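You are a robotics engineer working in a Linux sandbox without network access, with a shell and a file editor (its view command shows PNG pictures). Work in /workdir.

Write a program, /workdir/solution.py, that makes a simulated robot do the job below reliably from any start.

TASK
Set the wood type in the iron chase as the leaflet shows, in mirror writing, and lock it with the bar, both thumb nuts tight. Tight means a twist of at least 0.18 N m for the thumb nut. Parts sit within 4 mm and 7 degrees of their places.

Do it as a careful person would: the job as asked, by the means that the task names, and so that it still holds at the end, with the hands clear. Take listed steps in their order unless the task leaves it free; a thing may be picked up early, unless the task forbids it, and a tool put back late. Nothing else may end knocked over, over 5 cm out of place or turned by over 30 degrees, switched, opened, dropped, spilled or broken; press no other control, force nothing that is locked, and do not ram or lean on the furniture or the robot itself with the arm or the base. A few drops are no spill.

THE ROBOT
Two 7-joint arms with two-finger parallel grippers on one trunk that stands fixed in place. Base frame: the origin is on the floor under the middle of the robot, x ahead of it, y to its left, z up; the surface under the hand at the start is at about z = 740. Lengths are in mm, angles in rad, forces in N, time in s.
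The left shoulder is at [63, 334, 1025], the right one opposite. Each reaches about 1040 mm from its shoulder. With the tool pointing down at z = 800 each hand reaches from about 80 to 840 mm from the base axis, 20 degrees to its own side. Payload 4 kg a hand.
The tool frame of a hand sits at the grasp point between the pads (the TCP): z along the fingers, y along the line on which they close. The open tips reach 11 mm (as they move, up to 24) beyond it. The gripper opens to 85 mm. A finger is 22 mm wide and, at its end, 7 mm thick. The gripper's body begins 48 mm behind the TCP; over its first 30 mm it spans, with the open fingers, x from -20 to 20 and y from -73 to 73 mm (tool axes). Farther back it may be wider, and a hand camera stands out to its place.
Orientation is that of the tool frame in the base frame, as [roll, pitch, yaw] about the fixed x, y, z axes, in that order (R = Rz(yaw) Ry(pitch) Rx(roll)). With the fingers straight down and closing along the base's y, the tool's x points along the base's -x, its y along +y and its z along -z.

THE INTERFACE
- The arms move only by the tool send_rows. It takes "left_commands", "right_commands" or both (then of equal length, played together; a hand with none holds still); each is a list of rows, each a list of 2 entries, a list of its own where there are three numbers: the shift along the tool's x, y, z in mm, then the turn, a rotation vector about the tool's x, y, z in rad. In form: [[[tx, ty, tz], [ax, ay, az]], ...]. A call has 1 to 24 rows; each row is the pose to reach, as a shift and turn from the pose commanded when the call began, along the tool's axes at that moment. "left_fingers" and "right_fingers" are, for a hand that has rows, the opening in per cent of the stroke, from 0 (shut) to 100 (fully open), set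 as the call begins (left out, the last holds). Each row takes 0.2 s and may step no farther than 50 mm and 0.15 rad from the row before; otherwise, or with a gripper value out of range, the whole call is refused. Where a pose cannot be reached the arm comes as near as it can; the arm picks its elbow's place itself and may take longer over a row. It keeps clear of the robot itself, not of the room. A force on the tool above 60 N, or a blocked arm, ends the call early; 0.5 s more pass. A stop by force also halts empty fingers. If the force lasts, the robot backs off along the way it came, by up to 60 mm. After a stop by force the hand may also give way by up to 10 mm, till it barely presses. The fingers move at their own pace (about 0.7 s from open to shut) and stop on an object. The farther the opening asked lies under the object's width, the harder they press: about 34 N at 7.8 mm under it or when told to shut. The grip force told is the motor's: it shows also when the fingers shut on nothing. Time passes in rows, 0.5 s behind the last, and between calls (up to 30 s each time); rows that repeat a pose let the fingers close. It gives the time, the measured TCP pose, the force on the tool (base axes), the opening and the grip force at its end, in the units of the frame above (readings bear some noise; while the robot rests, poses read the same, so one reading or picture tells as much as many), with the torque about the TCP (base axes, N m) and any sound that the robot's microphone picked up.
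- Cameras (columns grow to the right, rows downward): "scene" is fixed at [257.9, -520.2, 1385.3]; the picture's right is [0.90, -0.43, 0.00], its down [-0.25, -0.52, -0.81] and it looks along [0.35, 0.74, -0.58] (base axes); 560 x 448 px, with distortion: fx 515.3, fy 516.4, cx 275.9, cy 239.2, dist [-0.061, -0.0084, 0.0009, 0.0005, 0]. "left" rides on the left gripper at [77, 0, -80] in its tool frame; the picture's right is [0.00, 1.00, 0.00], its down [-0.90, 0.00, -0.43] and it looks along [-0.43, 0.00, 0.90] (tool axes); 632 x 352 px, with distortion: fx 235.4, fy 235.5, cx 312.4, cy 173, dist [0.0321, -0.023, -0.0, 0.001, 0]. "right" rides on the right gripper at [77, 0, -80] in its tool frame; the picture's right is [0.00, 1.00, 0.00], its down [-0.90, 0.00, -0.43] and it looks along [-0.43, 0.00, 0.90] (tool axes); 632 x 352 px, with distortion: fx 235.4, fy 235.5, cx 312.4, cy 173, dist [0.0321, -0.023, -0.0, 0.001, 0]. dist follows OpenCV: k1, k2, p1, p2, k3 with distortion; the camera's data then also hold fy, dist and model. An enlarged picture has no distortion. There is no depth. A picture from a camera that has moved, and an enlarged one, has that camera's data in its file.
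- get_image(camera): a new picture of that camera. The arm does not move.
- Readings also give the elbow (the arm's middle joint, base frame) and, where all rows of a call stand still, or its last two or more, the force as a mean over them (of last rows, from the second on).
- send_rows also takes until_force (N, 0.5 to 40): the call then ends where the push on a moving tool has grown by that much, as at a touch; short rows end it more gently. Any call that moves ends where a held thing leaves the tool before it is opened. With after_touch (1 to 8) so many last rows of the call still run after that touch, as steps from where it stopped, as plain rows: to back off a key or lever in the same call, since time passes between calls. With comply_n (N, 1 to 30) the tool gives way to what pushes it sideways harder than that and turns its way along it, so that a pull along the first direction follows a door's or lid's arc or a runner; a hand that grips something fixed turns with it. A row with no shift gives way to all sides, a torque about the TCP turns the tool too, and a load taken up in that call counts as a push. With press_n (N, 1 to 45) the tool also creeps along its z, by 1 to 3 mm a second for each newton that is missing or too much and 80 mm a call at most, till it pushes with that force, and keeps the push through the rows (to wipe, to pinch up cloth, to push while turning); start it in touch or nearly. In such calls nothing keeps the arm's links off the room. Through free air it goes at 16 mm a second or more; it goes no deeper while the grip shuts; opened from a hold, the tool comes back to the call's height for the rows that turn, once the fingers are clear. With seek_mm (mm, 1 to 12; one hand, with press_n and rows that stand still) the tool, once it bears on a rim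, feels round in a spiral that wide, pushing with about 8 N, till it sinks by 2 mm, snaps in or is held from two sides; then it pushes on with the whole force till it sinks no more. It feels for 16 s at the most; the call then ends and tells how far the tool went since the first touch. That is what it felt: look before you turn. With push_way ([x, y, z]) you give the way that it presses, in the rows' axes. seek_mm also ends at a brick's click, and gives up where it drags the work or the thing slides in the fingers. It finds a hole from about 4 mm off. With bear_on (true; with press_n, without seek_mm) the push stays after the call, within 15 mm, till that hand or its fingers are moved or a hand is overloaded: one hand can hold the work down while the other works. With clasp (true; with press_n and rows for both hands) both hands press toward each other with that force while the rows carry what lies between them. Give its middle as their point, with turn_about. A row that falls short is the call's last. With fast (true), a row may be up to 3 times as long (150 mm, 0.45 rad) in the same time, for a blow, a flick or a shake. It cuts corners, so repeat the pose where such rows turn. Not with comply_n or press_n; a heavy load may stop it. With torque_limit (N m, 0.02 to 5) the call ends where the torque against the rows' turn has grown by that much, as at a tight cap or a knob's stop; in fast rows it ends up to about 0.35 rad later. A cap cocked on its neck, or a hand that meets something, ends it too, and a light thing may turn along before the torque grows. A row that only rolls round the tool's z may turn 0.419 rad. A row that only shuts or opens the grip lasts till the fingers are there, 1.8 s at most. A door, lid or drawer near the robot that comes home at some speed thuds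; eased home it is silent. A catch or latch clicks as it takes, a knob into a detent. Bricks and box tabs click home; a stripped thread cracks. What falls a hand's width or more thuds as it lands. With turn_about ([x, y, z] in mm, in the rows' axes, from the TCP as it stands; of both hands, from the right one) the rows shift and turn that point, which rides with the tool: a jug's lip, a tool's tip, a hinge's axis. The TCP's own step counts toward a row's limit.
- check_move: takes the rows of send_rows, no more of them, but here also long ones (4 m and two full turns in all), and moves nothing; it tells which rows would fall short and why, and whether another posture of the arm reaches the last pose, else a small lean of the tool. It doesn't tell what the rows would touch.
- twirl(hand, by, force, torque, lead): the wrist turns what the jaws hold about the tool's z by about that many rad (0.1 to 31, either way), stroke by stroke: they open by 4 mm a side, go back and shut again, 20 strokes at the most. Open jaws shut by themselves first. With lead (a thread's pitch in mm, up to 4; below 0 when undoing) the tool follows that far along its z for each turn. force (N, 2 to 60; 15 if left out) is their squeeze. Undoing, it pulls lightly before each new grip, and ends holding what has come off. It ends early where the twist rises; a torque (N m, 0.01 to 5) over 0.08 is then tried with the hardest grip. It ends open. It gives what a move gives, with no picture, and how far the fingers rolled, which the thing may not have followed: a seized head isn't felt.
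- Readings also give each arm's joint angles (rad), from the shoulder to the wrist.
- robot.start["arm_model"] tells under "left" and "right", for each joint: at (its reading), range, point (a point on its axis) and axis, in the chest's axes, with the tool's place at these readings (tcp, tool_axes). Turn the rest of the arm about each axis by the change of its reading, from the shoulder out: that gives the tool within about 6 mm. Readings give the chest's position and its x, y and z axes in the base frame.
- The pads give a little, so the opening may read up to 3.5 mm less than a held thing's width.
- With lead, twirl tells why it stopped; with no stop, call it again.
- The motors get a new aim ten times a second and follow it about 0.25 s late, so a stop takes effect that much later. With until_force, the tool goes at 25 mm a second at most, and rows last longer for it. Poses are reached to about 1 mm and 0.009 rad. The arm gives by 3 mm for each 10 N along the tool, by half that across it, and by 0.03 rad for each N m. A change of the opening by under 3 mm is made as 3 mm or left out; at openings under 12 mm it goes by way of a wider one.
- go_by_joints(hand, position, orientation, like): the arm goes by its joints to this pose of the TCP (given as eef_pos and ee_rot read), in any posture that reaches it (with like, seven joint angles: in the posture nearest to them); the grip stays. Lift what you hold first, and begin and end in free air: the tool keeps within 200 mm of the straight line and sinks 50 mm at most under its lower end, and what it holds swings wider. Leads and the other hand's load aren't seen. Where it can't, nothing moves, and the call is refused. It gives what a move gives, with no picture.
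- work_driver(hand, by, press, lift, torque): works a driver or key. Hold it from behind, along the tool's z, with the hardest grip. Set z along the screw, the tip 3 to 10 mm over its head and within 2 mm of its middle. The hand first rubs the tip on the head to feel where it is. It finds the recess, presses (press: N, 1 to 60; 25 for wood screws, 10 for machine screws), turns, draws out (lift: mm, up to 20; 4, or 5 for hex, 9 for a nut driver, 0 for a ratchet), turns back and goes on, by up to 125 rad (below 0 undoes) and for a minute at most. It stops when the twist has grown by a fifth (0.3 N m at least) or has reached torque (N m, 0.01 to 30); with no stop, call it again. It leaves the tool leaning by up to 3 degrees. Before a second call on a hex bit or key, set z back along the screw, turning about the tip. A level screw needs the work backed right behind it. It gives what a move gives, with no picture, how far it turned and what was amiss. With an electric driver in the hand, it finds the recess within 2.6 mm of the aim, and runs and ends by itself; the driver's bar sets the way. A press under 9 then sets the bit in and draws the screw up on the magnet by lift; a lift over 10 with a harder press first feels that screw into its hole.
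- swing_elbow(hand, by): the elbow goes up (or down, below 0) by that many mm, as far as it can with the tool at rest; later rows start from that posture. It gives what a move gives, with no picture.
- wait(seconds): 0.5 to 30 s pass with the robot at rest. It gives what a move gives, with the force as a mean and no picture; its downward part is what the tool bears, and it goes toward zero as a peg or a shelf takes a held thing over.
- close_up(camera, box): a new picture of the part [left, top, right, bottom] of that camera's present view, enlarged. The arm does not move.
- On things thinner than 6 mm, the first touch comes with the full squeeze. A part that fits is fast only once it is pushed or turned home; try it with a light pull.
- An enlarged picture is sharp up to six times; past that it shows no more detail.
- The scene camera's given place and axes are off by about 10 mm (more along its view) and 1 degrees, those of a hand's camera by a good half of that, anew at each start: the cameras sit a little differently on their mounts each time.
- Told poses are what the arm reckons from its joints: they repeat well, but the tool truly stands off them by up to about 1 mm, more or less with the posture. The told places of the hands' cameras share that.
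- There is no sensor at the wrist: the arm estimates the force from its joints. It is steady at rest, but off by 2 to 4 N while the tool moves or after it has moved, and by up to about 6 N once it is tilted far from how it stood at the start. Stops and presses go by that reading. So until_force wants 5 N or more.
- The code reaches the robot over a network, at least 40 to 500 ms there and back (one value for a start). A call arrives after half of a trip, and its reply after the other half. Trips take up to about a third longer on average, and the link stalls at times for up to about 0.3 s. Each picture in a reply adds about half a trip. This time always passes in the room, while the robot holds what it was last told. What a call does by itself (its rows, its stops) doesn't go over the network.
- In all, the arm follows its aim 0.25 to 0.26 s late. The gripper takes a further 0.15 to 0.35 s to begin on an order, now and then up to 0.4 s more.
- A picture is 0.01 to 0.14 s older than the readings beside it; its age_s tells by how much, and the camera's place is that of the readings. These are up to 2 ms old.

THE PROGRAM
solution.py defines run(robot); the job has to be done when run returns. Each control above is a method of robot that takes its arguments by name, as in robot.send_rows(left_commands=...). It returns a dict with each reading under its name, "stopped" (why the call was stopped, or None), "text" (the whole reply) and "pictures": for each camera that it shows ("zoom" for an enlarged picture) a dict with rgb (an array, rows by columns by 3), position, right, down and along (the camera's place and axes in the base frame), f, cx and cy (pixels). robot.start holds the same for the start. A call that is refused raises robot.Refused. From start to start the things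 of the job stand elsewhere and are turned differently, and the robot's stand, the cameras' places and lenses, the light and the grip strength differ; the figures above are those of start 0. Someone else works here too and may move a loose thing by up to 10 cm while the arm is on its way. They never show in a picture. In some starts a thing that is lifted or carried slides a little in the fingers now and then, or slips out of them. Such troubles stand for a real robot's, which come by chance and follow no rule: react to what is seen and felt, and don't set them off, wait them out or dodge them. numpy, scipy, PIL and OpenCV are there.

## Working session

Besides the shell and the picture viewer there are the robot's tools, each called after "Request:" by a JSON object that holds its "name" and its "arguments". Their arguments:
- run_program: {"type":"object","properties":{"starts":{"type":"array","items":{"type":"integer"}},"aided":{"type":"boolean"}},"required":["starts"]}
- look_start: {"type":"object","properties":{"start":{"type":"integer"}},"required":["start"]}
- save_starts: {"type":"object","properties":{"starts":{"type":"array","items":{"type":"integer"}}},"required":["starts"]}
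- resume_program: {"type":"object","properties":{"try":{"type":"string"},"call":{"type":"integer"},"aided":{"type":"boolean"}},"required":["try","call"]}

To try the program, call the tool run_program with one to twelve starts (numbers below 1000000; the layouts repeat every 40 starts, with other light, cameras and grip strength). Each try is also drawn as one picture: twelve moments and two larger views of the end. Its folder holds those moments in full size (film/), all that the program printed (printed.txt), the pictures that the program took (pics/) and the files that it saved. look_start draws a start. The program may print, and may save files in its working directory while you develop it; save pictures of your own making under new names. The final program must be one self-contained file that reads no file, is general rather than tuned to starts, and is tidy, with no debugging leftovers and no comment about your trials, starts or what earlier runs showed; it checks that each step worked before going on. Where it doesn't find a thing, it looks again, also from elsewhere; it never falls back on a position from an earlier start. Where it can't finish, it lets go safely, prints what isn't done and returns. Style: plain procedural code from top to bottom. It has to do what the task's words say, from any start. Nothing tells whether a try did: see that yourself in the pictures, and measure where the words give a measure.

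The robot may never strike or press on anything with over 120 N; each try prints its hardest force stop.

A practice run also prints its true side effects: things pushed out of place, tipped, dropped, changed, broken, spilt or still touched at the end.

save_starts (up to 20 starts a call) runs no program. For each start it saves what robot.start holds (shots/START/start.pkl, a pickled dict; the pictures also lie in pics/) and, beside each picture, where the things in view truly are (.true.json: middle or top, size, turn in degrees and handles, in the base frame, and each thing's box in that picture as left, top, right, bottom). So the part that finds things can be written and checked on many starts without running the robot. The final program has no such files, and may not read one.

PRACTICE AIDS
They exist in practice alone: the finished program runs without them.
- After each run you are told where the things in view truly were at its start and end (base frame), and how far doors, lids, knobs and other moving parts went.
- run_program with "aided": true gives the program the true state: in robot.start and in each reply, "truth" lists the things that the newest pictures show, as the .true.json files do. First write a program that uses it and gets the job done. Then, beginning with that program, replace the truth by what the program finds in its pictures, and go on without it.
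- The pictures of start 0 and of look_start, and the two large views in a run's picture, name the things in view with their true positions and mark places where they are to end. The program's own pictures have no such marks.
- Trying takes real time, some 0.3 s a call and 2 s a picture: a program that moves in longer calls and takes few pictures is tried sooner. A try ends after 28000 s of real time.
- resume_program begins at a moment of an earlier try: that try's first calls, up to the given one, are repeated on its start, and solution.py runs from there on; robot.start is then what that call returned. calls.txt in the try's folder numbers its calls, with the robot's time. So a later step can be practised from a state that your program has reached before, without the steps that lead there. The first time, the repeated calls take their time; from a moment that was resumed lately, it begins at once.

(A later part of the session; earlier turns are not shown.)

```bash
cd /workdir && cat dev/p9*.py
```

```text
# ---------------------------------------------------------------- picking up and putting down

TOUCH = 8                        # N


def forget(cell, part):
    cell.parts = [known for known in cell.parts if known is not part]


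def still_there(views, part):
    return fit_pose(part.name, views, part.pose, [1.5, 1.5, 1, 0, 0, 1], [3, 2])[1] > 0.3


def loose(cell, name):
    return [part for part in cell.parts if part.name == name and not part.in_place]


def find(cell, name):
    """The loose part of this name, or else a block that has yet to show its glyph. Looks again if there is none."""
    for offset in LOOKOUT_SHIFTS + [None]:
        found = loose(cell, name) or name in GLYPHS and loose(cell, "block")
        if found:
            return found[-1]
        if offset is not None:
            views = overview(cell, offset)
            cell.parts = [part for part in cell.parts if part.in_place or still_there(views, part)]
            survey(cell, views)
    raise Unfinished(f"a part cannot be found: {name}")


def holds(cell, job):
    return max(1.2, job.width - 4.5) < opening(cell, job.hand) < job.width + 4.5


def back_off(cell, hand):
    """Draw the open fingers out along their length."""
    move(cell, hand, cell.aim[hand] @ shift(-Z * 25), 12)


def let_go(cell, job):
    set_fingers(cell, job.hand, job.width + 2 * PLAY)
    back_off(cell, job.hand)


def grip(cell, part, job):
    """Look at a part once more and close the fingers on it. Tells whether it is between them."""
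    hand, tool = job.hand, job.source @ job.grasp @ job.skew
    use_hand(cell, hand)
    stopped = travel(cell, hand, shift(Z * 15) @ tool @ shift(-Z * 25), **fingers(hand, job.width + 2 * PLAY))
    forget(cell, part)
    view = take_view(cell, hand, part.pose[:3, 3], 1.2 if part.name == "bar" else 2.5)
    pose, match = fit_pose(part.name, [view], job.source, [3, 3, 0.5, 0.5, 0.5, 2], [3, 2.2, 1.5, 1.2])
    LOG("pick", part.name, hand, pose[:3, 3] - job.source[:3, 3], match=match, view=(view, part.name, pose))
    if stopped or match < 0.3:
        return False
    job.source, tool = pose, pose @ job.grasp @ job.skew
    move(cell, hand, tool @ shift(-Z * 25), 15)
    if move(cell, hand, tool, 3, until_force=TOUCH):
        LOG("pick touched", cell.reading[hand + "_wrist_force"], tool_pose(cell, hand)[:3, 3] - tool[:3, 3])
        back_off(cell, hand)
        return False
    set_fingers(cell, hand, 0)
    if not holds(cell, job):
        LOG("pick missed", opening(cell, hand))
        let_go(cell, job)
        return False
    return True


def pick(cell, part, job):
    """Grip a part and lift it. Tells whether it is in the hand."""
    if not grip(cell, part, job):
        return False
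    if move_by(cell, job.hand, Z * 10, 2.5, until_force=2 * TOUCH):
        let_go(cell, job)
        return False
    move_by(cell, job.hand, Z * 30, 10)
    return holds(cell, job)


def carry(cell, job, pose):
    """Bring the held part to a pose. Tells whether it got there in the hand."""
    load = corners(solids(job.name, inverse(job.grasp)))
    for _ in range(2):
        stopped = travel(cell, job.hand, pose @ job.grasp, load)
        if not stopped or not holds(cell, job):
            return holds(cell, job)
    return False


def touch_down(cell, hand):
    """Lower what is held just where it is."""
    move_by(cell, hand, Z * (TABLE - cell.aim[hand][2, 3]), 4, until_force=TOUCH)


def see_grip(cell, job):
    """Measure how the part sits in the fingers and correct the grasp. Gives the view, or None."""
    point = (tool_pose(cell, job.hand) @ inverse(job.grasp))[:3, 3]
    view = take_view(cell, job.hand, point, 1.2 if job.name == "bar" else 1.7)

    def fit(x, z, pitch):
        start = view.tool @ shift([x, 0, 20 + z]) @ turn(Y * pitch * DEG) @ shift(-Z * 20) @ inverse(job.grasp)
        return fit_pose(job.name, [view], start, [4, 0.6, 1.5, 0.6, 6, 0.6], [3, 2, 1.4, 1], view.tool)

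    pose, match = fit(0, 0, 0)
    if match < 0.6:
        slipped = max((fit(*slip) for slip in product((-5, 0, 5), (-4, 0, 4, 8), (-14, 0, 14))), key=lambda one: one[1])
        if slipped[1] > match + 0.15:
            pose, match = slipped
    LOG("grip", job.name, apply(inverse(view.tool), pose[:3, 3]) - inverse(job.grasp)[:3, 3], rotation_vector(inverse(view.tool) @ pose @ job.grasp) / DEG, match=match, view=(view, job.name, pose))
    if match < 0.3:
        return None
    job.grasp = inverse(pose) @ view.tool
    return without(view, [corners(solids(job.name, pose))])


def see_chase(cell, view):
    """Correct the chase's pose from a close view. Tells whether it is there."""
    view = without(view, shapes([part for part in cell.parts if part.name != "bar"]))
    view = without(view, [corners([solid]) for part in cell.parts if part.name == "bar"
                          for solid in solids("bar", part.pose)])
    chase, match = fit_pose("chase", [view], cell.chase, [2, 2, 0, 0, 0, 0.5], [3.5, 2.2, 1.4, 1])
    pushed = fit_pose("chase", [view], cell.chase, [8, 8, 0, 0, 0, 3], [10, 6, 3.5, 2.2, 1.4, 1])
    if pushed[1] > match + 0.15:
        chase, match = pushed
    LOG("chase", apply(inverse(cell.chase), chase[:3, 3]), wrap(heading(chase[:3, 0]) - heading(cell.chase[:3, 0])) / DEG, match=match, view=(view, "chase", chase))
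    if match > 0.3:
        furnish(cell, cell.board, cell.leaflet, chase)
    return match > 0.3


def put_down(cell, job, pose):
    """Put the held part on a free spot and see how it lies."""
    hand, stopped = job.hand, OUT_OF_REACH
    if carry(cell, job, shift(Z * 35) @ pose):
        see_grip(cell, job)
        stopped = (move(cell, hand, shift(Z * 30) @ pose @ job.grasp, 5)
                   or move(cell, hand, shift(Z * 8) @ pose @ job.grasp, 5, until_force=TOUCH)
                   or move(cell, hand, pose @ job.grasp, 1.5, until_force=TOUCH - 2))
    if stopped == OUT_OF_REACH and holds(cell, job):
        touch_down(cell, hand)
        pose = cell.aim[hand] @ inverse(job.grasp)
    let_go(cell, job)
    if job.name == "bar":
        inspect_bar(cell, pose)
    else:
        inspect(cell, pose[:3, 3])


def put_aside(cell, job):
    """Put the held part back where it came from, or on a free spot if that was on the chase."""
    pose = job.source
    if pose[2, 3] > cell.chase[2, 3]:
        spots = free_spots(cell, Record(name=job.name))
        if spots:
            pose = resting(job.name, turn(Z * heading(job.target[:3, 0])), spots[0], spots[0][2])
    put_down(cell, job, pose)


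# ---------------------------------------------------------------- setting parts on the chase

def lower(cell, job, pose):
    """Lower the held part to a pose till it meets something. Tells how far above the pose it stays."""
    tool = pose @ job.grasp
    move(cell, job.hand, shift(Z * (cell.aim[job.hand][2, 3] - tool[2, 3] - 2)) @ tool, 3)
    move(cell, job.hand, tool, 1.5, until_force=TOUCH)
    LOG("lower", tool_pose(cell, job.hand)[:3, 3] - tool[:3, 3], cell.reading[job.hand + "_wrist_force"], bool(cell.reading["stopped"]))
    return tool_pose(cell, job.hand)[2, 3] - tool[2, 3]


def beside(cell, pose, offset):
    """A pose shifted along the chase's axes."""
    return shift(cell.chase[:3, :3] @ offset) @ pose


def seat_block(cell, job, goal):
    """Lower a block into its slot, short of its neighbour, and slide it home."""
    for across in (0, 0.7, -0.7, 1.4, -1.4):
        if lower(cell, job, beside(cell, goal, [-3.5, across, 0.6])) < 4:
            move_by(cell, job.hand, cell.chase[:3, 0] * 5.5, 0.8, until_force=TOUCH - 1)
            LOG("slide", apply(inverse(goal), (tool_pose(cell, job.hand) @ inverse(job.grasp))[:3, 3]), cell.reading[job.hand + "_wrist_force"], bool(cell.reading["stopped"]))
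            return holds(cell, job)
        move_by(cell, job.hand, Z * 6, 3)
        if not holds(cell, job):
            break
    return False


def seat_bar(cell, job, goal):
    """Lower the bar over the studs and into the slots."""
    for x, y in ((0, 0), (-1, 0), (1, 0), (0, 1.2), (0, -1.2)):
        if lower(cell, job, beside(cell, goal, [x, y, -1])) < 5.5:
            return holds(cell, job)
        move(cell, job.hand, shift(Z * 15) @ goal @ job.grasp, 3)
        if not holds(cell, job):
            break
    return False


def seat_nut(cell, job, goal):
    """Set a nut on its stud and turn it till a light pull shows that the thread has taken."""
    hand = job.hand
    for x, y in ((0, 0), (1.2, 0), (-1.2, 0), (0, 1.2), (0, -1.2)):
        lower(cell, job, beside(cell, goal, [x, y, -2.5]))
        tool = tool_pose(cell, hand)
        screw(cell, hand, tool @ inverse(job.grasp), shift(-Z) @ tool, 90 * DEG)
        pressed = tool_pose(cell, hand)
        move_by(cell, hand, Z * (pressed[2, 3] - cell.aim[hand][2, 3] + 4), 1, until_force=TOUCH)
        risen = tool_pose(cell, hand)[2, 3] - pressed[2, 3]
        LOG("start", risen, opening(cell, hand), cell.reading[hand + "_wrist_force"])
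        if not holds(cell, job):
            break
        if risen < 1.8:
            move(cell, hand, pressed, 2)
            return True
        move(cell, hand, shift(Z * 8) @ goal @ job.grasp)
    return False


def sits_right(view, name, goal):
    """Whether a view shows a part of this name in its place."""
    goal = max(alike(name, goal), key=lambda pose: pose[0, 0])
    pose, match = fit_pose(name, [view], goal, [3, 3, 2, 3, 3, 3], [3, 2, 1.4, 1])
    error = inverse(goal) @ pose
    LOG("sits", name, error[:3, 3], rotation_vector(error) / DEG, match=match, view=(view, name, pose))
    if match < 0.3 or np.linalg.norm(error[:3, 3]) > 3 or np.linalg.norm(rotation_vector(error)) > 5 * DEG:
        return False
    return name not in GLYPHS or read_face([view], pose)[1] == name


def install(cell, job, place):
    """Put the held part in its place on the chase and check it. Tells whether it sits there."""
    name, hand, target = job.name, job.hand, inverse(cell.chase) @ job.target
    if not carry(cell, job, shift(Z * {"nut": 14, "bar": 26}.get(name, 28)) @ job.target):
        if holds(cell, job):
            put_aside(cell, job)
        return False
    view = see_grip(cell, job)
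    if view is None or not see_chase(cell, view):
        put_aside(cell, job)
        if view is not None:
            learn_bench(cell)
        return False
    seated = {"nut": seat_nut, "bar": seat_bar}.get(name, seat_block)(cell, job, cell.chase @ target)
    if not seated and holds(cell, job) and not move_by(cell, hand, Z * 30, 2, until_force=TOUCH):
        put_aside(cell, job)
        return False
    let_go(cell, job)
    goal = cell.chase @ place
    move_by(cell, hand, Z * 20, 10, **fingers(hand, 60))
    if not sits_right(take_view(cell, hand, goal[:3, 3], 1.2 if name == "bar" else 2), name, goal):
        views = close_views(cell, goal[:3, 3], 1.5 if name == "bar" else 3)
        if not any(sits_right(view, name, goal) for view in views):
            return False
    cell.parts.append(Record(name=name, pose=goal, in_place=True))
    return True


def clear_round(cell, part, pose, reach):
    """Move another loose part from within reach of a part in this pose to a free spot. Tells whether it tried."""
    boxes = solids(part.name, pose)
    others = [(gaps(corners(solids(other.name, other.pose)), boxes), other) for other in cell.parts
              if other is not part and not other.in_place]
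    for gap, other in sorted(others, key=lambda entry: entry[0]):
        job = gap < reach and (plan(cell, other, None) or plan(cell, other, None, ASKEW))
        if job:
            LOG("clear", other.name, gap)
            if pick(cell, other, job):
                put_down(cell, job, job.target)
            return True
    return False


def set_part(cell, name, place):
    """Bring a part to its place in the chase's frame, by way of free spots where one move won't do it."""
    cell.tried = []
    for _ in range(16):
        part = find(cell, name)
        goal = cell.chase @ place if part.name == name else None
        if goal is not None and clear_round(cell, part, goal, 6):
            continue
        job = plan(cell, part, goal) or plan(cell, part, goal, ASKEW)
        if job is None and clear_round(cell, part, part.pose, 45):
            continue
        job = job or plan(cell, part, goal, ANYHOW)
        LOG("plan", name, part.name, part.pose[:3, 3], job and (job.hand, job.final, round(float(job.cost), 1), float(job.width), round(np.arccos(-(job.target @ job.grasp)[2, 2]) / DEG)))
        if job is None:
            forget(cell, part)
        elif not pick(cell, part, job):
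            print(f"A part was not picked up and is looked for again: {part.name}.")
            cell.tried.append(job.source @ job.grasp)
        elif not job.final:
            cell.tried.append(job.target)
            put_down(cell, job, job.target)
        elif install(cell, job, place) or name == "nut" and see_nut(cell, place):
            return
        else:
            print(f"A part is not in its place yet and is taken again: {name}.")
            cell.tried.append(job.target @ job.grasp)
    raise Unfinished(f"a part would not go to its place: {name}")


# ---------------------------------------------------------------- the thumb nuts

THREAD_PITCH = 1.0
TIGHT, TWIST_LIMIT = 0.21, 0.5   # N m; the task asks for 0.18
FULL_STROKE = 150 * DEG


def room_to_turn(cell, hand, nut, tool, most):
    """How much of a clockwise turn about a nut the tool has room for, with the fingers open."""
    points, boxes, room = gripper_points(2 * NUT_RADIUS, PLAY), obstacles(cell), 0.0
    for angle in np.linspace(0, most, 16)[1:]:
        pose = about(nut, angle) @ tool
        if strain(hand, pose) == np.inf or gaps(apply(pose, points), boxes) < 0.5:
            break
        room = angle
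    return room


def circle_nut(cell, hand, nut, tool, most, lead=0.0, **options):
    """Turn the tool from a pose about a nut's axis. Gives the pose on that path where it ended, and the angle."""
    def turned(angle):
        return shift(-Z * lead * angle / (2 * np.pi)) @ about(nut, angle) @ tool

    room = room_to_turn(cell, hand, nut, tool, most)
    follow(cell, hand, [turned(angle) for angle in np.linspace(0, room, int(abs(room) / 0.13) + 2)[1:]], **options)
    angle = -rotation_vector(cell.aim[hand] @ inverse(tool))[2]
    return turned(angle), angle


def screw(cell, hand, nut, tool, most):
    return circle_nut(cell, hand, nut, tool, most, THREAD_PITCH, torque_limit=TWIST_LIMIT)


def bears_twist(cell, hand, nut, tool):
    """Try a nut with the wrist alone, which measures the twist well. The pads may slip, so three holds are tried."""
    for angle in (0, 15, 30):
        move(cell, hand, about(nut, angle * DEG) @ tool)
        stopped = command(cell, "twirl", hand=hand, by=0.35, lead=THREAD_PITCH, torque=TIGHT)["stopped"]
        LOG("twirl", angle, stopped and stopped[:60], [l for l in cell.reading["text"].split("\n") if "rolled" in l])
        cell.aim[hand] = tool_pose(cell, hand)
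        if stopped:
            break
    move(cell, hand, tool)
    return "torque asked" in str(stopped)


def turns_left(cell, nut):
    return (nut[2, 3] - NUT_HEIGHT / 2 - cell.chase[2, 3] - PLATE[2]) / THREAD_PITCH


def run_down(cell, job):
    """Turn a gripped nut down stroke by stroke and let it go. Tells whether it bore the twist twice running."""
    hand, nut, tool = job.hand, job.source, cell.aim[job.hand]
    left, firm = max(0, turns_left(cell, nut)), 0
    while firm < 2 and left > -1.8:
        set_fingers(cell, hand, 0)
        if not holds(cell, job):
            break
        tool, angle = screw(cell, hand, nut, tool, 20 * DEG if firm else FULL_STROKE)
        LOG("stroke", angle / DEG, left, cell.reading[hand + "_wrist_force"], cell.reading[hand + "_eef_pos"], opening(cell, hand), cell.reading[hand + "_finger_force"], bool(cell.reading["stopped"]))
        left -= max(angle, 30 * DEG) / (2 * np.pi)
        may_be_down = left < 0.8 or cell.reading["stopped"]
        set_fingers(cell, hand, job.width + 2 * PLAY)
        tool, _ = circle_nut(cell, hand, nut, tool, -20 * DEG if firm else -FULL_STROKE)
        if may_be_down:
            firm = (firm + 1) * bears_twist(cell, hand, nut, tool)
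    let_go(cell, job)
    return firm == 2


def see_nut(cell, place):
    """Look at a stud from three sides and note the nut on it. Gives the nut, or None."""
    top = cell.chase @ place
    cell.parts = [part for part in cell.parts if np.linalg.norm(part.pose[:3, 3] - top[:3, 3]) > 15]
    views = close_views(cell, top[:3, 3], 3)
    if len(views) < 2:
        return None
    poses = search("nut", views, top[:3, 3], [shift(-Z * depth) @ top for depth in range(7)], 10)
    nut = right_way_up(views, best_fit("nut", views, poses))
    LOG("see_nut", nut.pose[:3, 3] - top[:3, 3], np.arccos(nut.pose[2, 2]) / DEG, match=nut.match)
    if nut.match > 0.45 and on_stud(cell, nut.pose):
        nut.pose, nut.in_place = shift(nut.pose[:3, 3]), True
        cell.parts.append(nut)
        return nut
    if nut.match > 0.6:          # a loose one beside the stud
        note(cell, nut)
    return None


def turning_job(cell, nut):
    """The hand and grasp that can turn a nut all the way down its stud, or None."""
    poses, down = alike("nut", nut.pose), shift(-Z * THREAD_PITCH * (turns_left(cell, nut.pose) + 1))
    costs = np.array([grasp_costs(cell, nut, pose) + grasp_costs(cell, nut, down @ pose, STROKE_TURN)
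                      for pose in poses])
    return cheapest(nut, list(product(poses, SQUARELY)), costs, poses, costs, True)


def tighten(cell, place):
    """Tighten the nut on a stud and see that it has come down on the bar."""
    twisted = False
    for _ in range(7):
        for view in look(cell, "left", cell.chase[:3, 3], Z * 200, 1.6):
            see_chase(cell, view)
        nut = see_nut(cell, place)
        if nut is None:
            learn_bench(cell)
            if see_nut(cell, place) is None:
                set_part(cell, "nut", place)
                twisted = False
        elif twisted and turns_left(cell, nut.pose) < 1.8:
            return
        else:
            job = turning_job(cell, nut)
            LOG("turning", job and (job.hand, round(float(job.cost), 1), round(np.arccos(-(job.target @ job.grasp)[2, 2]) / DEG)))
            twisted = job and grip(cell, nut, job) and run_down(cell, job)
    raise Unfinished("a thumb nut would not tighten")


# ---------------------------------------------------------------- the job

BAR_PLACE = flat_pose([STUDS[0, 0], 0, PLATE[2] / 2], QUARTER)
NUT_PLACES = [shift(stud + Z * (NUT_HEIGHT / 2 - 1)) for stud in STUDS]      # on the tips of the studs


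def block_place(name):
    """Where a block belongs: in its line, with no gap from the closed end on."""
    y, names = next((y, names) for y, names in LINES.items() if name in names)
    x = SLOT_LENGTH / 2 - sum(WIDTH[other] for other in names[:names.index(name)]) - WIDTH[name] / 2
    return shift([x, y, BLOCK_HEIGHT / 2 - SLOT_DEPTH])


def proofread(cell):
    """Look the set blocks over. Gives the names of those that no view shows in their places."""
    doubtful = list(GLYPHS)
    outward = heading(cell.chase[:3, 3] - SHOULDER["left"])
    for offset in [Z * 200] + [direction(outward + angle * DEG) * 70 + Z * 200 for angle in (180, 90, -90)]:
        for view in look(cell, "left", cell.chase[:3, 3], offset, 1.6):
            see_chase(cell, view)
            doubtful = [name for name in doubtful if not sits_right(view, name, cell.chase @ block_place(name))]
        if not doubtful:
            break
    return doubtful


def set_type(cell):
    """Fill both lines. From a block that is not right on, its line is set anew."""
    for _ in range(3):
        for names in LINES.values():
            for name in names:
                if not is_set(cell, name):
                    set_part(cell, name, block_place(name))
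        if not proofread(cell):
            return
        learn_bench(cell)
        wrong = proofread(cell)
        cell.parts = [part for part in cell.parts if part.name not in wrong]
        for names, part in product(LINES.values(), cell.parts):
            if part.name in names and set(names[:names.index(part.name)]) & set(wrong):
                part.in_place = False
    raise Unfinished("the type does not stay in its place")


def lock(cell):
    """Set the bar, start both nuts, tighten them and look the type over once more."""
    if not is_set(cell, "bar"):
        set_part(cell, "bar", BAR_PLACE)
    for place in NUT_PLACES:     # a nut that has gone missing may have fallen on its stud
        if loose(cell, "nut") or not see_nut(cell, place):
            set_part(cell, "nut", place)
    for place in NUT_PLACES:
        tighten(cell, place)
        cell.tight += 1
    wrong = proofread(cell)
    if wrong:
        raise Unfinished("after locking, these blocks do not look right: " + ", ".join(wrong))


def withdraw(cell):
    """Set down what is still in the hand and take the hand away."""
    hand = cell.hand
    if cell.reading[hand + "_finger_force"] > 5 and opening(cell, hand) > 1.2:
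        touch_down(cell, hand)
        set_fingers(cell, hand, opening(cell, hand) + 2 * PLAY)
        back_off(cell, hand)
    park(cell, hand)


def new_cell(robot):
    """All that is known of the robot and the bench."""
    cell = Record(robot=robot, reading=robot.start, hand="right", hands=list(SHOULDER), parts=[], tight=0)
    cell.tried = []              # poses of the tool or the part that have not led to the goal
    cell.wall = SHOULDER["left"][1] + 150      # till the bench has been seen
    cell.aim = {hand: tool_pose(cell, hand) for hand in SHOULDER}
    cell.lens = {hand: robot.start["pictures"][hand] for hand in SHOULDER}
    cell.told_mount = {hand: inverse(cell.aim[hand]) @ camera_pose(cell.lens[hand]) for hand in SHOULDER}
    cell.mount = dict(cell.told_mount)
    cell.fixtures = [(shift([600, 0, TABLE - 50]), (2000, 2000, 200))]
    return cell


def run(robot):
    cell = new_cell(robot)
    try:
        views = learn_bench(cell)
        if calibrate(cell, "right") is None:
            cell.hands.remove("right")
        survey(cell, views)
        LOG("survey", cell.hands, [(p.name, round(p.match, 2)) for p in cell.parts])
        set_type(cell)
        lock(cell)
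        print("The type is set and locked, both thumb nuts tight.")
    except (Unfinished, robot.Refused) as trouble:
        missing = [name for name in [*WIDTH, "bar"] if not is_set(cell, name)]
        print(f"Not finished: {trouble}. Not set: {', '.join(missing) or 'none'}. Nuts tight: {cell.tight} of 2.")
    withdraw(cell)
```

View /workdir/pics/a.png

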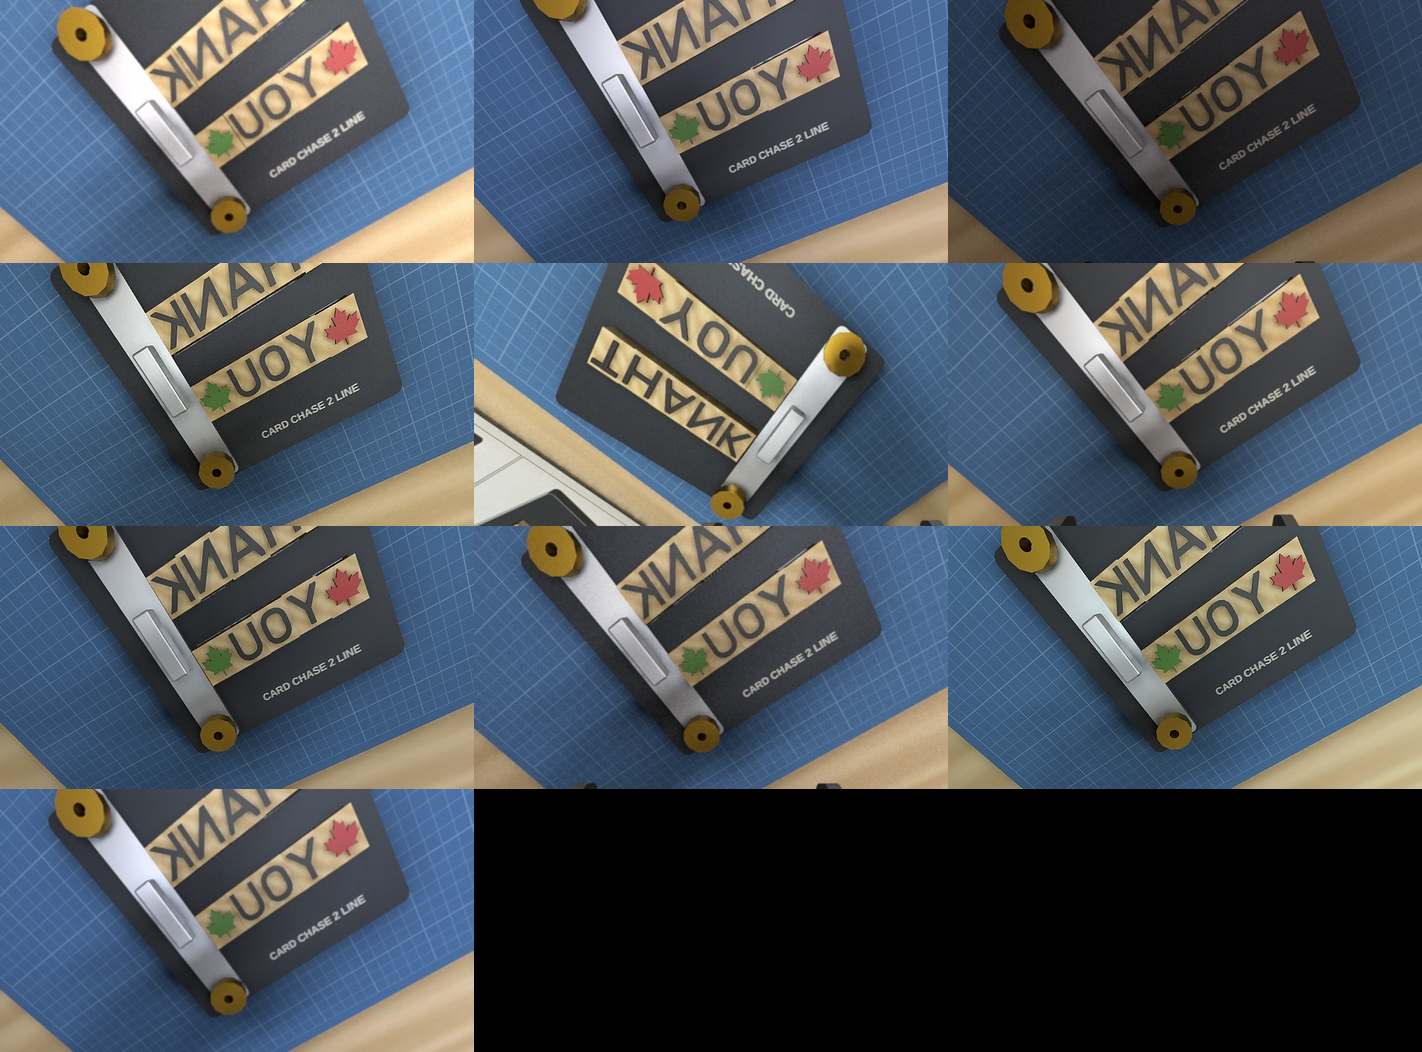

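```bash
cd /workdir && cat dev/build.sh dev/final.sh dev/log.py dev/off.py; ls runs/053_start30/pics | wc -l; sed -n 1,5p runs/053_start30/calls.txt | cut -c1-300
```

```text
cd /workdir; cat dev/p[0-9].py dev/log.py "$@" > solution.py; python3 -c "import solution"; rm -rf __pycache__
cd /workdir; cat dev/p[0-9].py | grep -v '^ *LOG(' > solution.py


import pickle, time as _time, os as _os
np.set_printoptions(precision=2, suppress=True, linewidth=200)
_N = [0]; _CELL = [None]; _LOGF = [None]; _CALLS = [0]
_command = command
def command(cell, control, **arguments):
    _CELL[0] = cell
    try:
        r = _command(cell, control, **arguments)
    except cell.robot.Refused as e:
        _CALLS[0] += 1
        LOG('EVENT refused', control, str(e)[:150]); raise
    _CALLS[0] += 1
    extra = [l for l in r['text'].split('\n') if 'sound' in l or 'thud' in l or 'heard' in l]
    if OUT_OF_REACH in r['text'] and control != 'swing_elbow': LOG('EVENT', [l for l in r['text'].split('\n') if OUT_OF_REACH in l][0][40:])
    if control == 'go_by_joints' and np.linalg.norm(np.array(r[arguments['hand'] + '_eef_pos']) - arguments['position']) > 3: LOG('EVENT joints off', r['text'][:200])
    if r['stopped'] and not ('until_force' in arguments or 'torque_limit' in arguments or control == 'twirl') or extra or 'left the tool' in str(r['stopped']):
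        LOG('EVENT', control, r['stopped'], extra)
    return r
_take_view = take_view
def take_view(cell, *a):
    _CALLS[0] += 1
    return _take_view(cell, *a)
def _pack(v):
    ok = np.isfinite(v.image).all(axis=2)
    return dict(vars(v), image=cv2.imencode('.png', np.dstack([np.clip(np.nan_to_num(v.image) + .5, 0, 255), ok * 255]).astype(np.uint8))[1])
def LOG(*a, match=None, view=None):
    if _LOGF[0] is None: _LOGF[0] = open('log.txt', 'w')
    tag = ''
    if view is not None:
        v, name, pose = view
        pickle.dump((_pack(v), name, pose), open('v%03d.pkl' % _N[0], 'wb'))
        tag = '#%d' % _N[0]; _N[0] += 1
    t = _CELL[0].reading['time'] if _CELL[0] else 0
    print('%.0f' % t, *[('%.2f' % x if isinstance(x, float) else x) for x in a], '' if match is None else 'm%.2f' % match, tag, file=_LOGF[0], flush=True)
def _state(cell):
    return {k: v for k, v in vars(cell).items() if k not in ('robot', 'reading')}
_note = note
def note(cell, part):
    r = _note(cell, part)
    LOG('note', part and (part.name, part.pose[:3, 3].round(1), round(np.arccos(min(1, part.pose[2, 2])) / DEG), round(part.match, 2)), r)
    return r
_identify = identify
def identify(views, point, heights, known):
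    r = _identify(views, point, heights, known)
    pickle.dump((_state(_CELL[0]), [_pack(v) for v in views], point), open('id%04d.pkl' % _CALLS[0], 'wb'))
    if r is None or r.match < 0.55: LOG('identify', _CALLS[0], point, r and (r.name, r.match))
    return r
_survey = survey
def survey(cell, views):
    pickle.dump((_state(cell), [_pack(v) for v in views]), open('survey%04d.pkl' % _CALLS[0], 'wb'))
    LOG('surveying', _CALLS[0])
    return _survey(cell, views)
def _dumping(f):
    def g(cell, *a):
        pickle.dump(_state(cell), open('cell%04d.pkl' % _CALLS[0], 'wb'))
        LOG('==', f.__name__, a[0] if a and isinstance(a[0], str) else '', 'call', _CALLS[0])
        return f(cell, *a)
    return g
set_part, tighten, learn_bench = _dumping(set_part), _dumping(tighten), _dumping(learn_bench)
def resumed(robot, path):
    cell = Record(robot=robot, reading=robot.start, **pickle.load(open(path, 'rb')))
    _CALLS[0] = int(path[-8:-4]); _CELL[0] = cell
    return cell
_command2 = command
_TRACE = open('trace.txt', 'w') if 'runs' in _os.getcwd() else None
def command(cell, control, **arguments):
    r = _command2(cell, control, **arguments)
    if _TRACE:
        h = cell.hand
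        print(_CALLS[0], control, '%.1f' % r['time'], h, r[h + '_eef_pos'], r[h + '_ee_rot'], r[h + '_joint angles'], r[h + '_elbow'], r[h + '_wrist_force'], r[h + '_gripper_width'], file=_TRACE, flush=True)
    if control == 'swing_elbow' or r['left_elbow'][1] > cell.wall - 55: LOG('elbow', control, r['left_elbow'], r['left_joint angles'][2])
    return r
import pickle,sys,glob,time,warnings
sys.path.insert(0,'/workdir/dev')
for f in sorted(glob.glob('/workdir/dev/p[0-9].py')):exec(compile(open(f).read(),f,'exec'))
exec(open('/workdir/dev/dbg.py').read())
from mont import mont
def unpack(v,w=85):
    r=Record(**{**v,'image':v['image'].astype(np.float32)});return without(r,finger_shapes(r.tool,w))
def load(path):
    d=pickle.load(open(path,'rb'))
    d['over']=[unpack(v) for p,v in d['over']];d['cal']=[unpack(v) for v in d['cal']]
    d['close']=[(t,p,[unpack(v) for v in vs]) for t,p,vs in d['close']]
    return d
SETS=sorted(glob.glob('/workdir/runs/01[56]_start*/data.pkl'))
def u8(im):return np.clip(np.nan_to_num(im),0,255).astype(np.uint8)
def overlay(view,name,pose,col=(255,0,0),im=None):
    im=u8(view.image).copy() if im is None else im
    e,px,n=visible_edges(name,view,inverse(view.camera)@pose)
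    for p in px:cv2.circle(im,tuple(int(round(x*4)) for x in p),4,col,-1,cv2.LINE_AA,2)
    return im
def room(d):
    c=Record(parts=[]);B=spot_board(d['over']) if len(d['over'])==9 else shift([625,60,749])
    furnish(c,B,spot_leaflet(d['over'],B),d['chase']);return c
def tname(t):
    n=t['name'];return 'nut' if 'nut' in n else 'bar' if 'bar' in n else n[7].upper() if 'letter' in n else n[:-6]

def unpng(v):
    im=cv2.imdecode(v['image'],-1).astype(np.float32);rgb=im[...,:3].copy();rgb[im[...,3]<128]=np.nan
    return Record(**{**v,'image':rgb})
def vload(run,n):
    v,name,pose=pickle.load(open(glob.glob('/workdir/runs/%s*/v%03d.pkl'%(run,n))[0],'rb'));return unpng(v),name,pose
def LOG(*a,**k):pass
import json,os
from PIL import Image
def cellof(run,n):
    return Record(**pickle.load(open(glob.glob('/workdir/runs/%s/cell%04d.pkl'%(run,n))[0],'rb')))
def pics(run,cell,first,last,hand='left',w=85):
    d='/workdir/runs/'+run
    calls=[int(l.split()[0]) for l in open(d+'/calls.txt') if 'close_up' in l]
    fs=sorted(glob.glob(d+'/pics/*_zoom.png'),key=lambda f:int(os.path.basename(f).split('_')[0]));assert len(fs)==len(calls),(len(fs),len(calls))
    out=[]
    for c,f in zip(calls,fs):
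        if first<=c<=last:
            p=json.load(open(f[:-3]+'json'));rgb=np.array(Image.open(f).convert('RGB'))
            tool=camera_pose(p)@inverse(cell.told_mount[hand])
            v=Record(image=cv2.GaussianBlur(rgb.astype(np.float32),(0,0),.7),focus=p['f'],centre=np.array([p['cx'],p['cy']]),tool=tool,camera=tool@cell.mount[hand],call=c)
            out.append(without(v,finger_shapes(tool,w)))
    return out
372
1 5.4 s send_rows
2 7.1 s send_rows
3 9.4 s go_by_joints
4 9.6 s close_up
5 12.1 s send_rows
```

```bash
cd /workdir && cp solution.py final_053.py && rm -rf dev_v7 && cp -r dev dev_v7 && sh dev/build.sh && wc -l solution.py && cat dev/p3.py dev/p4.py
```

```text
1905 solution.py


# ---------------------------------------------------------------- shapes of the parts
#
# The chase's frame lies in the middle of its top, as in the leaflet's view from above:
# x runs along the slots, away from the studs, and y points to the upper line.
# Every other part has its frame in the middle of its body, z up when it lies right.

TABLE = 740.0
BOARD = np.array([300.0, 440.0, 9.0])
CHASE = np.array([168.0, 168.0, 18.0])
SLOT_LENGTH, SLOT_WIDTH, SLOT_DEPTH, SLOT_Y = 136.0, 27.1, 9.3, 24.0
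STUDS = np.array([[-55.5, 68.0, 11.0], [-55.5, -68.0, 11.0]])
BLOCK_LENGTH, BLOCK_HEIGHT, RELIEF, BEVEL = 26.0, 21.4, 1.6, 2.0
ANY_BLOCK = np.array([22.0, BLOCK_LENGTH, 22.0])      # one whose glyph has not been seen
NUT_RADIUS, NUT_HEIGHT, HEAD_HEIGHT, COLLAR_RADIUS, BORE = 12.8, 16.0, 10.0, 7.0, 3.2
PLATE, HANDLE, TONGUE = np.array([162.0, 24.4, 5.2]), np.array([42.0, 12, 14]), np.array([24.0, 24.4, 8.8])
BAR_HOLE, TONGUE_ROOT, TONGUE_TIP = 3.4, 3.0, 18.0      # below its root a tongue tapers to the width of its tip

# The two lines, each from the closed end of its slot toward the bar.
LINES = {SLOT_Y: ["T", "H", "A", "N", "K"], -SLOT_Y: ["red leaf", "Y", "O", "U", "green leaf"]}
WIDTH = {"T": 20, "H": 22, "A": 24, "N": 23, "K": 21,
         "red leaf": 23.5, "Y": 22, "O": 20.5, "U": 20.5, "green leaf": 23.5}


def mirrored(half):
    return half + [(-x, y) for x, y in half[::-1] if x]


def half_turned(half):
    return half + [(-x, -y) for x, y in half]


def rectangle(size, x=0.0, y=0.0):
    return [(x + i * size[0] / 2, y + j * size[1] / 2) for i, j in ((1, -1), (1, 1), (-1, 1), (-1, -1))]


def circle(radius, x=0.0, count=12):
    return [(x + radius * np.cos(a), radius * np.sin(a)) for a in np.arange(count) * 2 * np.pi / count]


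# Outlines of the raised faces, anticlockwise; holes run the other way.
LEAF = [mirrored([(0.4, -10.8), (0.5, -6.7), (6.8, -7.1), (6.1, -4.7), (10.0, -0.9), (8.9, 0.1), (9.6, 3.6),
                  (6.8, 2.8), (5.9, 4.0), (3.4, 2.0), (4.0, 7.2), (2.2, 6.8), (0, 10.7)])]
GLYPHS = {
    "T": [mirrored([(1.6, -10.4), (1.6, 7.2), (7.9, 7.2), (7.9, 10.4)])],
    "H": [mirrored([(5.7, -1.6), (5.7, -10.4), (8.9, -10.4), (8.9, 10.4), (5.7, 10.4), (5.7, 1.6)])],
    "A": [mirrored([(5.0, -5.5), (7.2, -10.4), (9.9, -10.4), (9.9, -8.4), (1.9, 10.4)]),
          [(0, 6.4), (3.7, -2.3), (-3.7, -2.3)]],
    "N": [half_turned([(-6.2, -10.4), (6.2, 5.2), (6.2, -10.4), (9.4, -10.4), (9.4, 10.4)])],
    "K": [[(5.2, -10.4), (8.4, -10.4), (8.4, 10.4), (5.2, 10.4), (5.2, 1.2), (-4.3, 10.4), (-8.4, 10.4),
           (-0.4, 1.9), (-8.4, -10.4), (-4.8, -10.4), (2.3, -0.8), (5.2, -3.5)]],
    "Y": [mirrored([(1.6, -10.4), (1.6, -1.2), (8.9, 9.1), (8.9, 10.4), (5.8, 10.4), (0, 2.3)])],
    "O": [mirrored([(0, -10.5), (3.6, -9.9), (5.9, -8.5), (7.6, -6), (8.2, -3.3), (8.2, 3.3), (7.6, 6),
                    (5.9, 8.5), (3.6, 9.9), (0, 10.5)]),
          mirrored([(0, 7.2), (2.4, 6.8), (4.4, 4.9), (5, 2.8), (5, -2.8), (4.4, -4.9), (2.4, -6.8), (0, -7.2)])],
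    "U": [mirrored([(0, -10.5), (3.7, -9.9), (6.1, -8.3), (7.7, -5.9), (8.2, -3), (8.2, 10.4), (5, 10.4),
                    (5, -2.6), (4.3, -4.9), (2.4, -6.6), (0, -7.1)])],
    "red leaf": LEAF, "green leaf": LEAF}

# When an edge shows: by whether its face and its wall look toward the camera (no/no, no/yes, yes/no, yes/yes).
CORNER, RIM, FOOT, SKYLINE, FLAT = range(5)
SHOWS = np.array([[0, 1, 1, 1], [0, 0, 1, 0], [0, 0, 0, 1], [0, 1, 1, 0], [0, 0, 1, 1]], bool)


def ring(polygon, z, face, rule, spacing, sign=0):
    """Edge samples round a level polygon. A row is: point, tangent, face normal, wall normal, rule, sign.

    The sign is 1 where the picture gets brighter along the wall's normal, -1 where darker, 0 if unknown.
    """
    points = np.c_[np.array(polygon, float), np.full(len(polygon), z)]
    rows = []
    for a, b in zip(points, np.roll(points, -1, axis=0)):
        count, tangent = int(np.linalg.norm(b - a) / spacing + 0.5), unit(b - a)
        rows += [np.r_[a + (b - a) * (i + 0.5) / count, tangent, face, np.cross(tangent, Z), rule, sign]
                 for i in range(count)]
    return np.reshape(rows, (-1, 14))


def relief(polygon, low, high, spacing, sign):
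    """The outline of a dark raised shape: its rim where the wall is hidden, else the wall's foot."""
    return np.vstack([ring(polygon, high, Z, RIM, spacing, sign), ring(polygon, low, Z, FOOT, spacing, sign)])


def prism(polygon, low, high, spacing, upright=CORNER):
    """Edge samples of an upright solid on a polygon."""
    points = np.c_[np.array(polygon, float), np.zeros(len(polygon))]
    walls = np.cross(unit(np.roll(points, -1, axis=0) - points), Z)
    count = int((high - low) / spacing + 0.5)
    posts = [np.r_[corner + Z * (low + (high - low) * (i + 0.5) / count), Z, walls[k - 1], walls[k], upright, 0]
             for k, corner in enumerate(points) for i in range(count)]
    return np.vstack([ring(polygon, high, Z, CORNER, spacing), ring(polygon, low, -Z, CORNER, spacing)] + posts)


def block_edges(name):
    top, size = BLOCK_HEIGHT / 2, np.array([WIDTH[name], BLOCK_LENGTH])
    body, foot = prism(rectangle(size), BEVEL - top, top, 3), ring(rectangle(size - BEVEL), -top, -Z, CORNER, 3)
    knee = body[:, 8] < 0        # where the bevel round the foot begins
    body[knee, 6:9], body[knee, 12] = unit(2 * body[knee, 9:12] - Z), SKYLINE
    foot[:, 9:12] = unit(2 * foot[:, 9:12] - Z)
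    return np.vstack([body, foot] + [relief(outline, top, top + RELIEF, 2.5, 1) for outline in GLYPHS[name]])


def bore_edges():
    return np.vstack([ring(circle(BORE)[::-1], side * NUT_HEIGHT / 2, Z * side, FLAT, 1.7) for side in (1, -1)])


def nut_edges():
    top = NUT_HEIGHT / 2
    collar = prism(circle(COLLAR_RADIUS, count=16), -top, top - HEAD_HEIGHT, 2.5, SKYLINE)
    return np.vstack([prism(circle(NUT_RADIUS, count=24), top - HEAD_HEIGHT, top, 3, SKYLINE),
                      collar[collar[:, 2] < top - HEAD_HEIGHT - 0.1], bore_edges()])


def bar_edges():
    top = PLATE[2] / 2
    plate = prism(rectangle(PLATE), -top, top, 4)
    plate = plate[(abs(plate[:, 0]) < PLATE[0] / 2 - 3) | (abs(plate[:, 1]) < PLATE[1] / 2 - 3)]
    plate = plate[(plate[:, 2] > 0.1 - top) | (abs(abs(plate[:, 0]) - SLOT_Y) > TONGUE[0] / 2)]
    holes = [ring(circle(BAR_HOLE, x)[::-1], top * side, Z * side, FLAT, 1.7) for x in STUDS[:, 1] for side in (1, -1)]
    wedge = mirrored([(TONGUE_TIP / 2, -top - TONGUE[2]), (TONGUE[1] / 2, -top - TONGUE_ROOT), (TONGUE[1] / 2, -top)])
    tongues = np.vstack([prism(wedge, x - TONGUE[0] / 2, x + TONGUE[0] / 2, 3) for x in LINES])
    tongues[:, :12] = np.roll(tongues[:, :12].reshape(-1, 4, 3), 1, axis=2).reshape(-1, 12)      # lay them along x
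    lumps = np.vstack([prism(rectangle(HANDLE), top, top + HANDLE[2], 3), tongues])
    return np.vstack([plate, lumps[abs(lumps[:, 2]) > top + 0.1]] + holes)


def chase_edges(lines):
    body = relief(rectangle(CHASE), -CHASE[2], 0, 7, 1)
    body = body[abs(body[:, :2]).min(axis=1) < CHASE[0] / 2 - 8]
    slots = [relief(rectangle((SLOT_LENGTH, SLOT_WIDTH), 0, y)[::-1], -SLOT_DEPTH, 0, 5, 1) for y in lines]
    return np.vstack([body] + slots)


EDGES = {name: block_edges(name) for name in GLYPHS}
EDGES["block"] = prism(rectangle(ANY_BLOCK), -ANY_BLOCK[2] / 2, ANY_BLOCK[2] / 2, 3)
EDGES.update(nut=nut_edges(), bore=bore_edges(), bar=bar_edges(), chase=chase_edges(LINES), outside=chase_edges([]))


def lattice(low, high, spacing):
    """Points on the faces of a box."""
    counts = np.ceil((np.array(high) - low) / spacing).astype(int) + 1
    points = np.array(list(product(*map(np.linspace, low, high, counts))))
    return points[((points == low) | (points == high)).any(axis=1)]


# The room that the parts take, as boxes: (pose of the middle, size).
SOLIDS = {name: [(shift(Z * RELIEF / 2), (WIDTH[name], BLOCK_LENGTH, BLOCK_HEIGHT + RELIEF))] for name in WIDTH}
SOLIDS["block"] = [(np.eye(4), ANY_BLOCK)]
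SOLIDS["nut"] = [(flat_pose(Z * (NUT_HEIGHT - HEAD_HEIGHT) / 2, yaw), (24.2, 10, HEAD_HEIGHT))
                 for yaw in np.arange(0, 180, 45) * DEG] + [(np.eye(4), (10.5, 10.5, NUT_HEIGHT))]
SOLIDS["bar"] = ([(np.eye(4), PLATE), (shift(Z * (PLATE[2] + HANDLE[2]) / 2), HANDLE)]
                 + [(shift([x, 0, -(PLATE[2] + depth) / 2]), (TONGUE[0], width, depth)) for x in LINES
                    for width, depth in ((TONGUE[1], TONGUE_ROOT), (TONGUE_TIP, TONGUE[2]))])
SOLIDS["chase"] = [(shift(-Z * CHASE[2] / 2), CHASE)] + [(shift(stud * [1, 1, 0.5]), (6, 6, stud[2])) for stud in STUDS]


# ---------------------------------------------------------------- pictures

def camera_pose(picture):
    pose = shift(picture["position"])
    pose[:3, :3] = Rotation.from_matrix(np.c_[picture["right"], picture["down"], picture["along"]]).as_matrix()
    return pose


def project(view, points):
    """Pixels of points given in the camera's frame."""
    return points[..., :2] / np.maximum(points[..., 2:], 1) * view.focus + view.centre


def sample(image, pixels):
    return cv2.remap(image, pixels.astype(np.float32), None, cv2.INTER_LINEAR, borderValue=[np.nan] * 3)


def take_view(cell, hand, point, zoom):
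    """An enlarged picture from a hand's camera, round a point."""
    wide = cell.lens[hand]
    size = np.array(wide["rgb"].shape[1::-1])
    ray = apply(inverse(tool_pose(cell, hand) @ cell.mount[hand]), point)
    half = size / zoom / 2
    middle = np.clip(ray[:2] / ray[2] * wide["f"] + [wide["cx"], wide["cy"]], half, size - half)
    picture = cell.robot.close_up(camera=hand, box=np.r_[middle - half, middle + half].tolist())["pictures"]["zoom"]
    tool = camera_pose(picture) @ inverse(cell.told_mount[hand])
    view = Record(image=cv2.GaussianBlur(picture["rgb"].astype(np.float32), (0, 0), 0.7), focus=picture["f"],
                  centre=np.array([picture["cx"], picture["cy"]]), tool=tool, camera=tool @ cell.mount[hand])
    return without(view, finger_shapes(tool, opening(cell, hand)))


def without(view, things):
    """The view with convex things blanked out, each given by its corners."""
    image = view.image.copy()
    for points in things:
        points = apply(inverse(view.camera), points)
        if points[:, 2].min() > 10:
            cv2.fillConvexPoly(image, cv2.convexHull(project(view, points).astype(np.int32)), [np.nan] * 3)
    return Record(**{**vars(view), "image": image})


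def finger_shapes(tool, width):
    points = gripper_points(round(width))
    return [apply(tool, points[(points[:, 2] > -35) & (side * points[:, 1] > 0)]) for side in (1, -1)]


def flatten(view, plane, half, scale):
    """The view drawn on the x-y plane of a pose: columns follow its x, rows its y."""
    axes = [np.arange(-reach, reach + scale / 2, scale) for reach in half]
    grid = np.dstack(np.meshgrid(*axes) + (np.zeros((len(axes[1]), len(axes[0]))),))
    image, shrink = view.image, scale * view.focus / abs(view.camera[2, 3] - plane[2, 3])
    if shrink > 1.5:
        image = cv2.GaussianBlur(image, (0, 0), 0.4 * shrink)
    return sample(image, project(view, apply(inverse(view.camera) @ plane, grid)))


def blueness(image):
    return (image[..., 2] - image[..., 0]) / (image[..., 2] + image[..., 0] + 10)


# ---------------------------------------------------------------- fitting shapes to edges

def visible_edges(name, view, pose):
    """A part's edge samples that the camera sees, with their pixels and normals; the pose is in its frame."""
    edges = EDGES[name]
    toward = unit(inverse(pose)[:3, 3] - edges[:, :3])
    face, wall = (toward * edges[:, 6:9]).sum(axis=1), (toward * edges[:, 9:12]).sum(axis=1)
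    end_on = abs((toward * edges[:, 3:6]).sum(axis=1)) > 0.97
    shown = SHOWS[edges[:, 12].astype(int), 2 * (face > 0) + (wall > 0)] & ~end_on
    edges, toward = edges[shown], toward[shown]
    if name in ("nut", "bar"):
        sight = edges[:, None, :3] + toward[:, None] * np.arange(2, 18, 3)[:, None]
        edges = edges[gaps(sight, SOLIDS[name]) > -0.4]
    pixels = project(view, apply(pose, edges[:, :3]))
    tangent = unit(project(view, apply(pose, edges[:, :3] + edges[:, 3:6])) - pixels)
    return edges, pixels, np.c_[-tangent[:, 1], tangent[:, 0]]


def find_edges(name, view, pose, reach):
    """Where the picture shows each sample's edge, within reach mm of where the pose puts it."""
    edges, pixels, normals = visible_edges(name, view, pose)
    if not len(edges):
        return None
    mm = apply(pose, edges[:, :3])[:, 2] / view.focus
    steps = np.linspace(-1, 1, 2 * int(np.clip(reach / mm.mean(), 3, 60)) + 1)
    stride = steps[1] - steps[0]
    offsets = np.r_[-1 - 2 * stride, -1 - stride, steps, 1 + stride, 1 + 2 * stride] * (reach / mm)[:, None]
    profile = np.log(sample(view.image, pixels[:, None] + normals[:, None] * offsets[..., None]) + 25)
    change = profile[:, 2:] - profile[:, :-2]
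    inside = np.isfinite(change).all(axis=(1, 2))
    change = np.nan_to_num(change)
    strength = np.linalg.norm(change, axis=2) * (change.sum(axis=2) * edges[:, 13:] >= 0)
    peak = (strength[:, 1:-1] >= strength[:, :-2]) & (strength[:, 1:-1] > strength[:, 2:])
    merit = np.minimum(strength[:, 1:-1], 0.35 + 0.1 * strength[:, 1:-1]) * peak * (1 - 0.6 * steps ** 2)
    best, each = merit.argmax(axis=1) + 1, np.arange(len(edges))
    before, at, after = strength[each, best - 1], strength[each, best], strength[each, best + 1]
    fine = np.clip(0.5 * (before - after) / np.minimum(before - 2 * at + after, -1e-6), -0.5, 0.5)
    offset = (steps[best - 1] + fine * stride) * reach
    weight = np.clip((at - 0.03) / 0.15, 0, 1) * (merit.max(axis=1) > 0)
    return Record(points=edges[inside, :3], normals=normals[inside], mm=mm[inside], offset=offset[inside],
                  pixels=(pixels + normals * (offset / mm)[:, None])[inside], weight=weight[inside])


def fit_edges(name, views, place, spread, reaches):
    """Find the values for which place(values, view), a pose in the camera's frame, fits the views.

    spread tells how far each value may be from nought. Gives the values and the share of edges that match.
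    """
    spread = np.array(spread, float)
    values, free = np.zeros(len(spread)), np.flatnonzero(spread)
    for reach in reaches:
        found = [(view, find_edges(name, view, place(values, view), reach)) for view in views]
        found = [(view, seen) for view, seen in found if seen is not None and len(seen.points)]
        if not found:
            return values, 0.0

        def misses(trial):
            return np.concatenate([((project(view, apply(place(trial, view), seen.points)) - seen.pixels)
                                    * seen.normals).sum(axis=1) * seen.mm for view, seen in found])

        weight, miss = np.concatenate([seen.weight for _, seen in found]), misses(values)
        slopes = np.array([(misses(values + 0.01 * np.eye(len(values))[i]) - miss) / 0.01 for i in free]).T
        step, prior = np.zeros(len(free)), spread[free] ** -2
        for scale in np.array([0.6, 0.35, 0.2, 0.2]) * reach:
            trust = weight / (1 + ((miss + slopes @ step) / scale) ** 2) ** 2 / (2 * scale) ** 2
            step = -np.linalg.solve(slopes.T * trust @ slopes + np.diag(prior),
                                    slopes.T * trust @ miss + prior * values[free])
        values[free] += step
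    return values, float(np.mean(weight * np.exp(-((miss + slopes @ step) / 0.45) ** 2)))


def fit_pose(name, views, pose, spread, reaches, axes=np.eye(4)):
    """Refine the pose of a part. The spread is for shifts and turns along the axes of a given pose."""
    pivot = shift(pose[:3, 3] - axes[:3, 3]) @ axes
    own = inverse(pivot) @ pose

    def moved(values):
        return pivot @ nudge(values) @ own

    def place(values, view):
        return inverse(view.camera) @ moved(values) @ np.diag(1 + np.r_[values[6:] / ANY_BLOCK, 0])

    stretch = np.array([1, 0, 1]) * (name == "block")      # its width is not known, nor which side it lies on
    values, match = fit_edges(name, views, place, np.r_[spread, stretch], reaches)
    return moved(values), match
```

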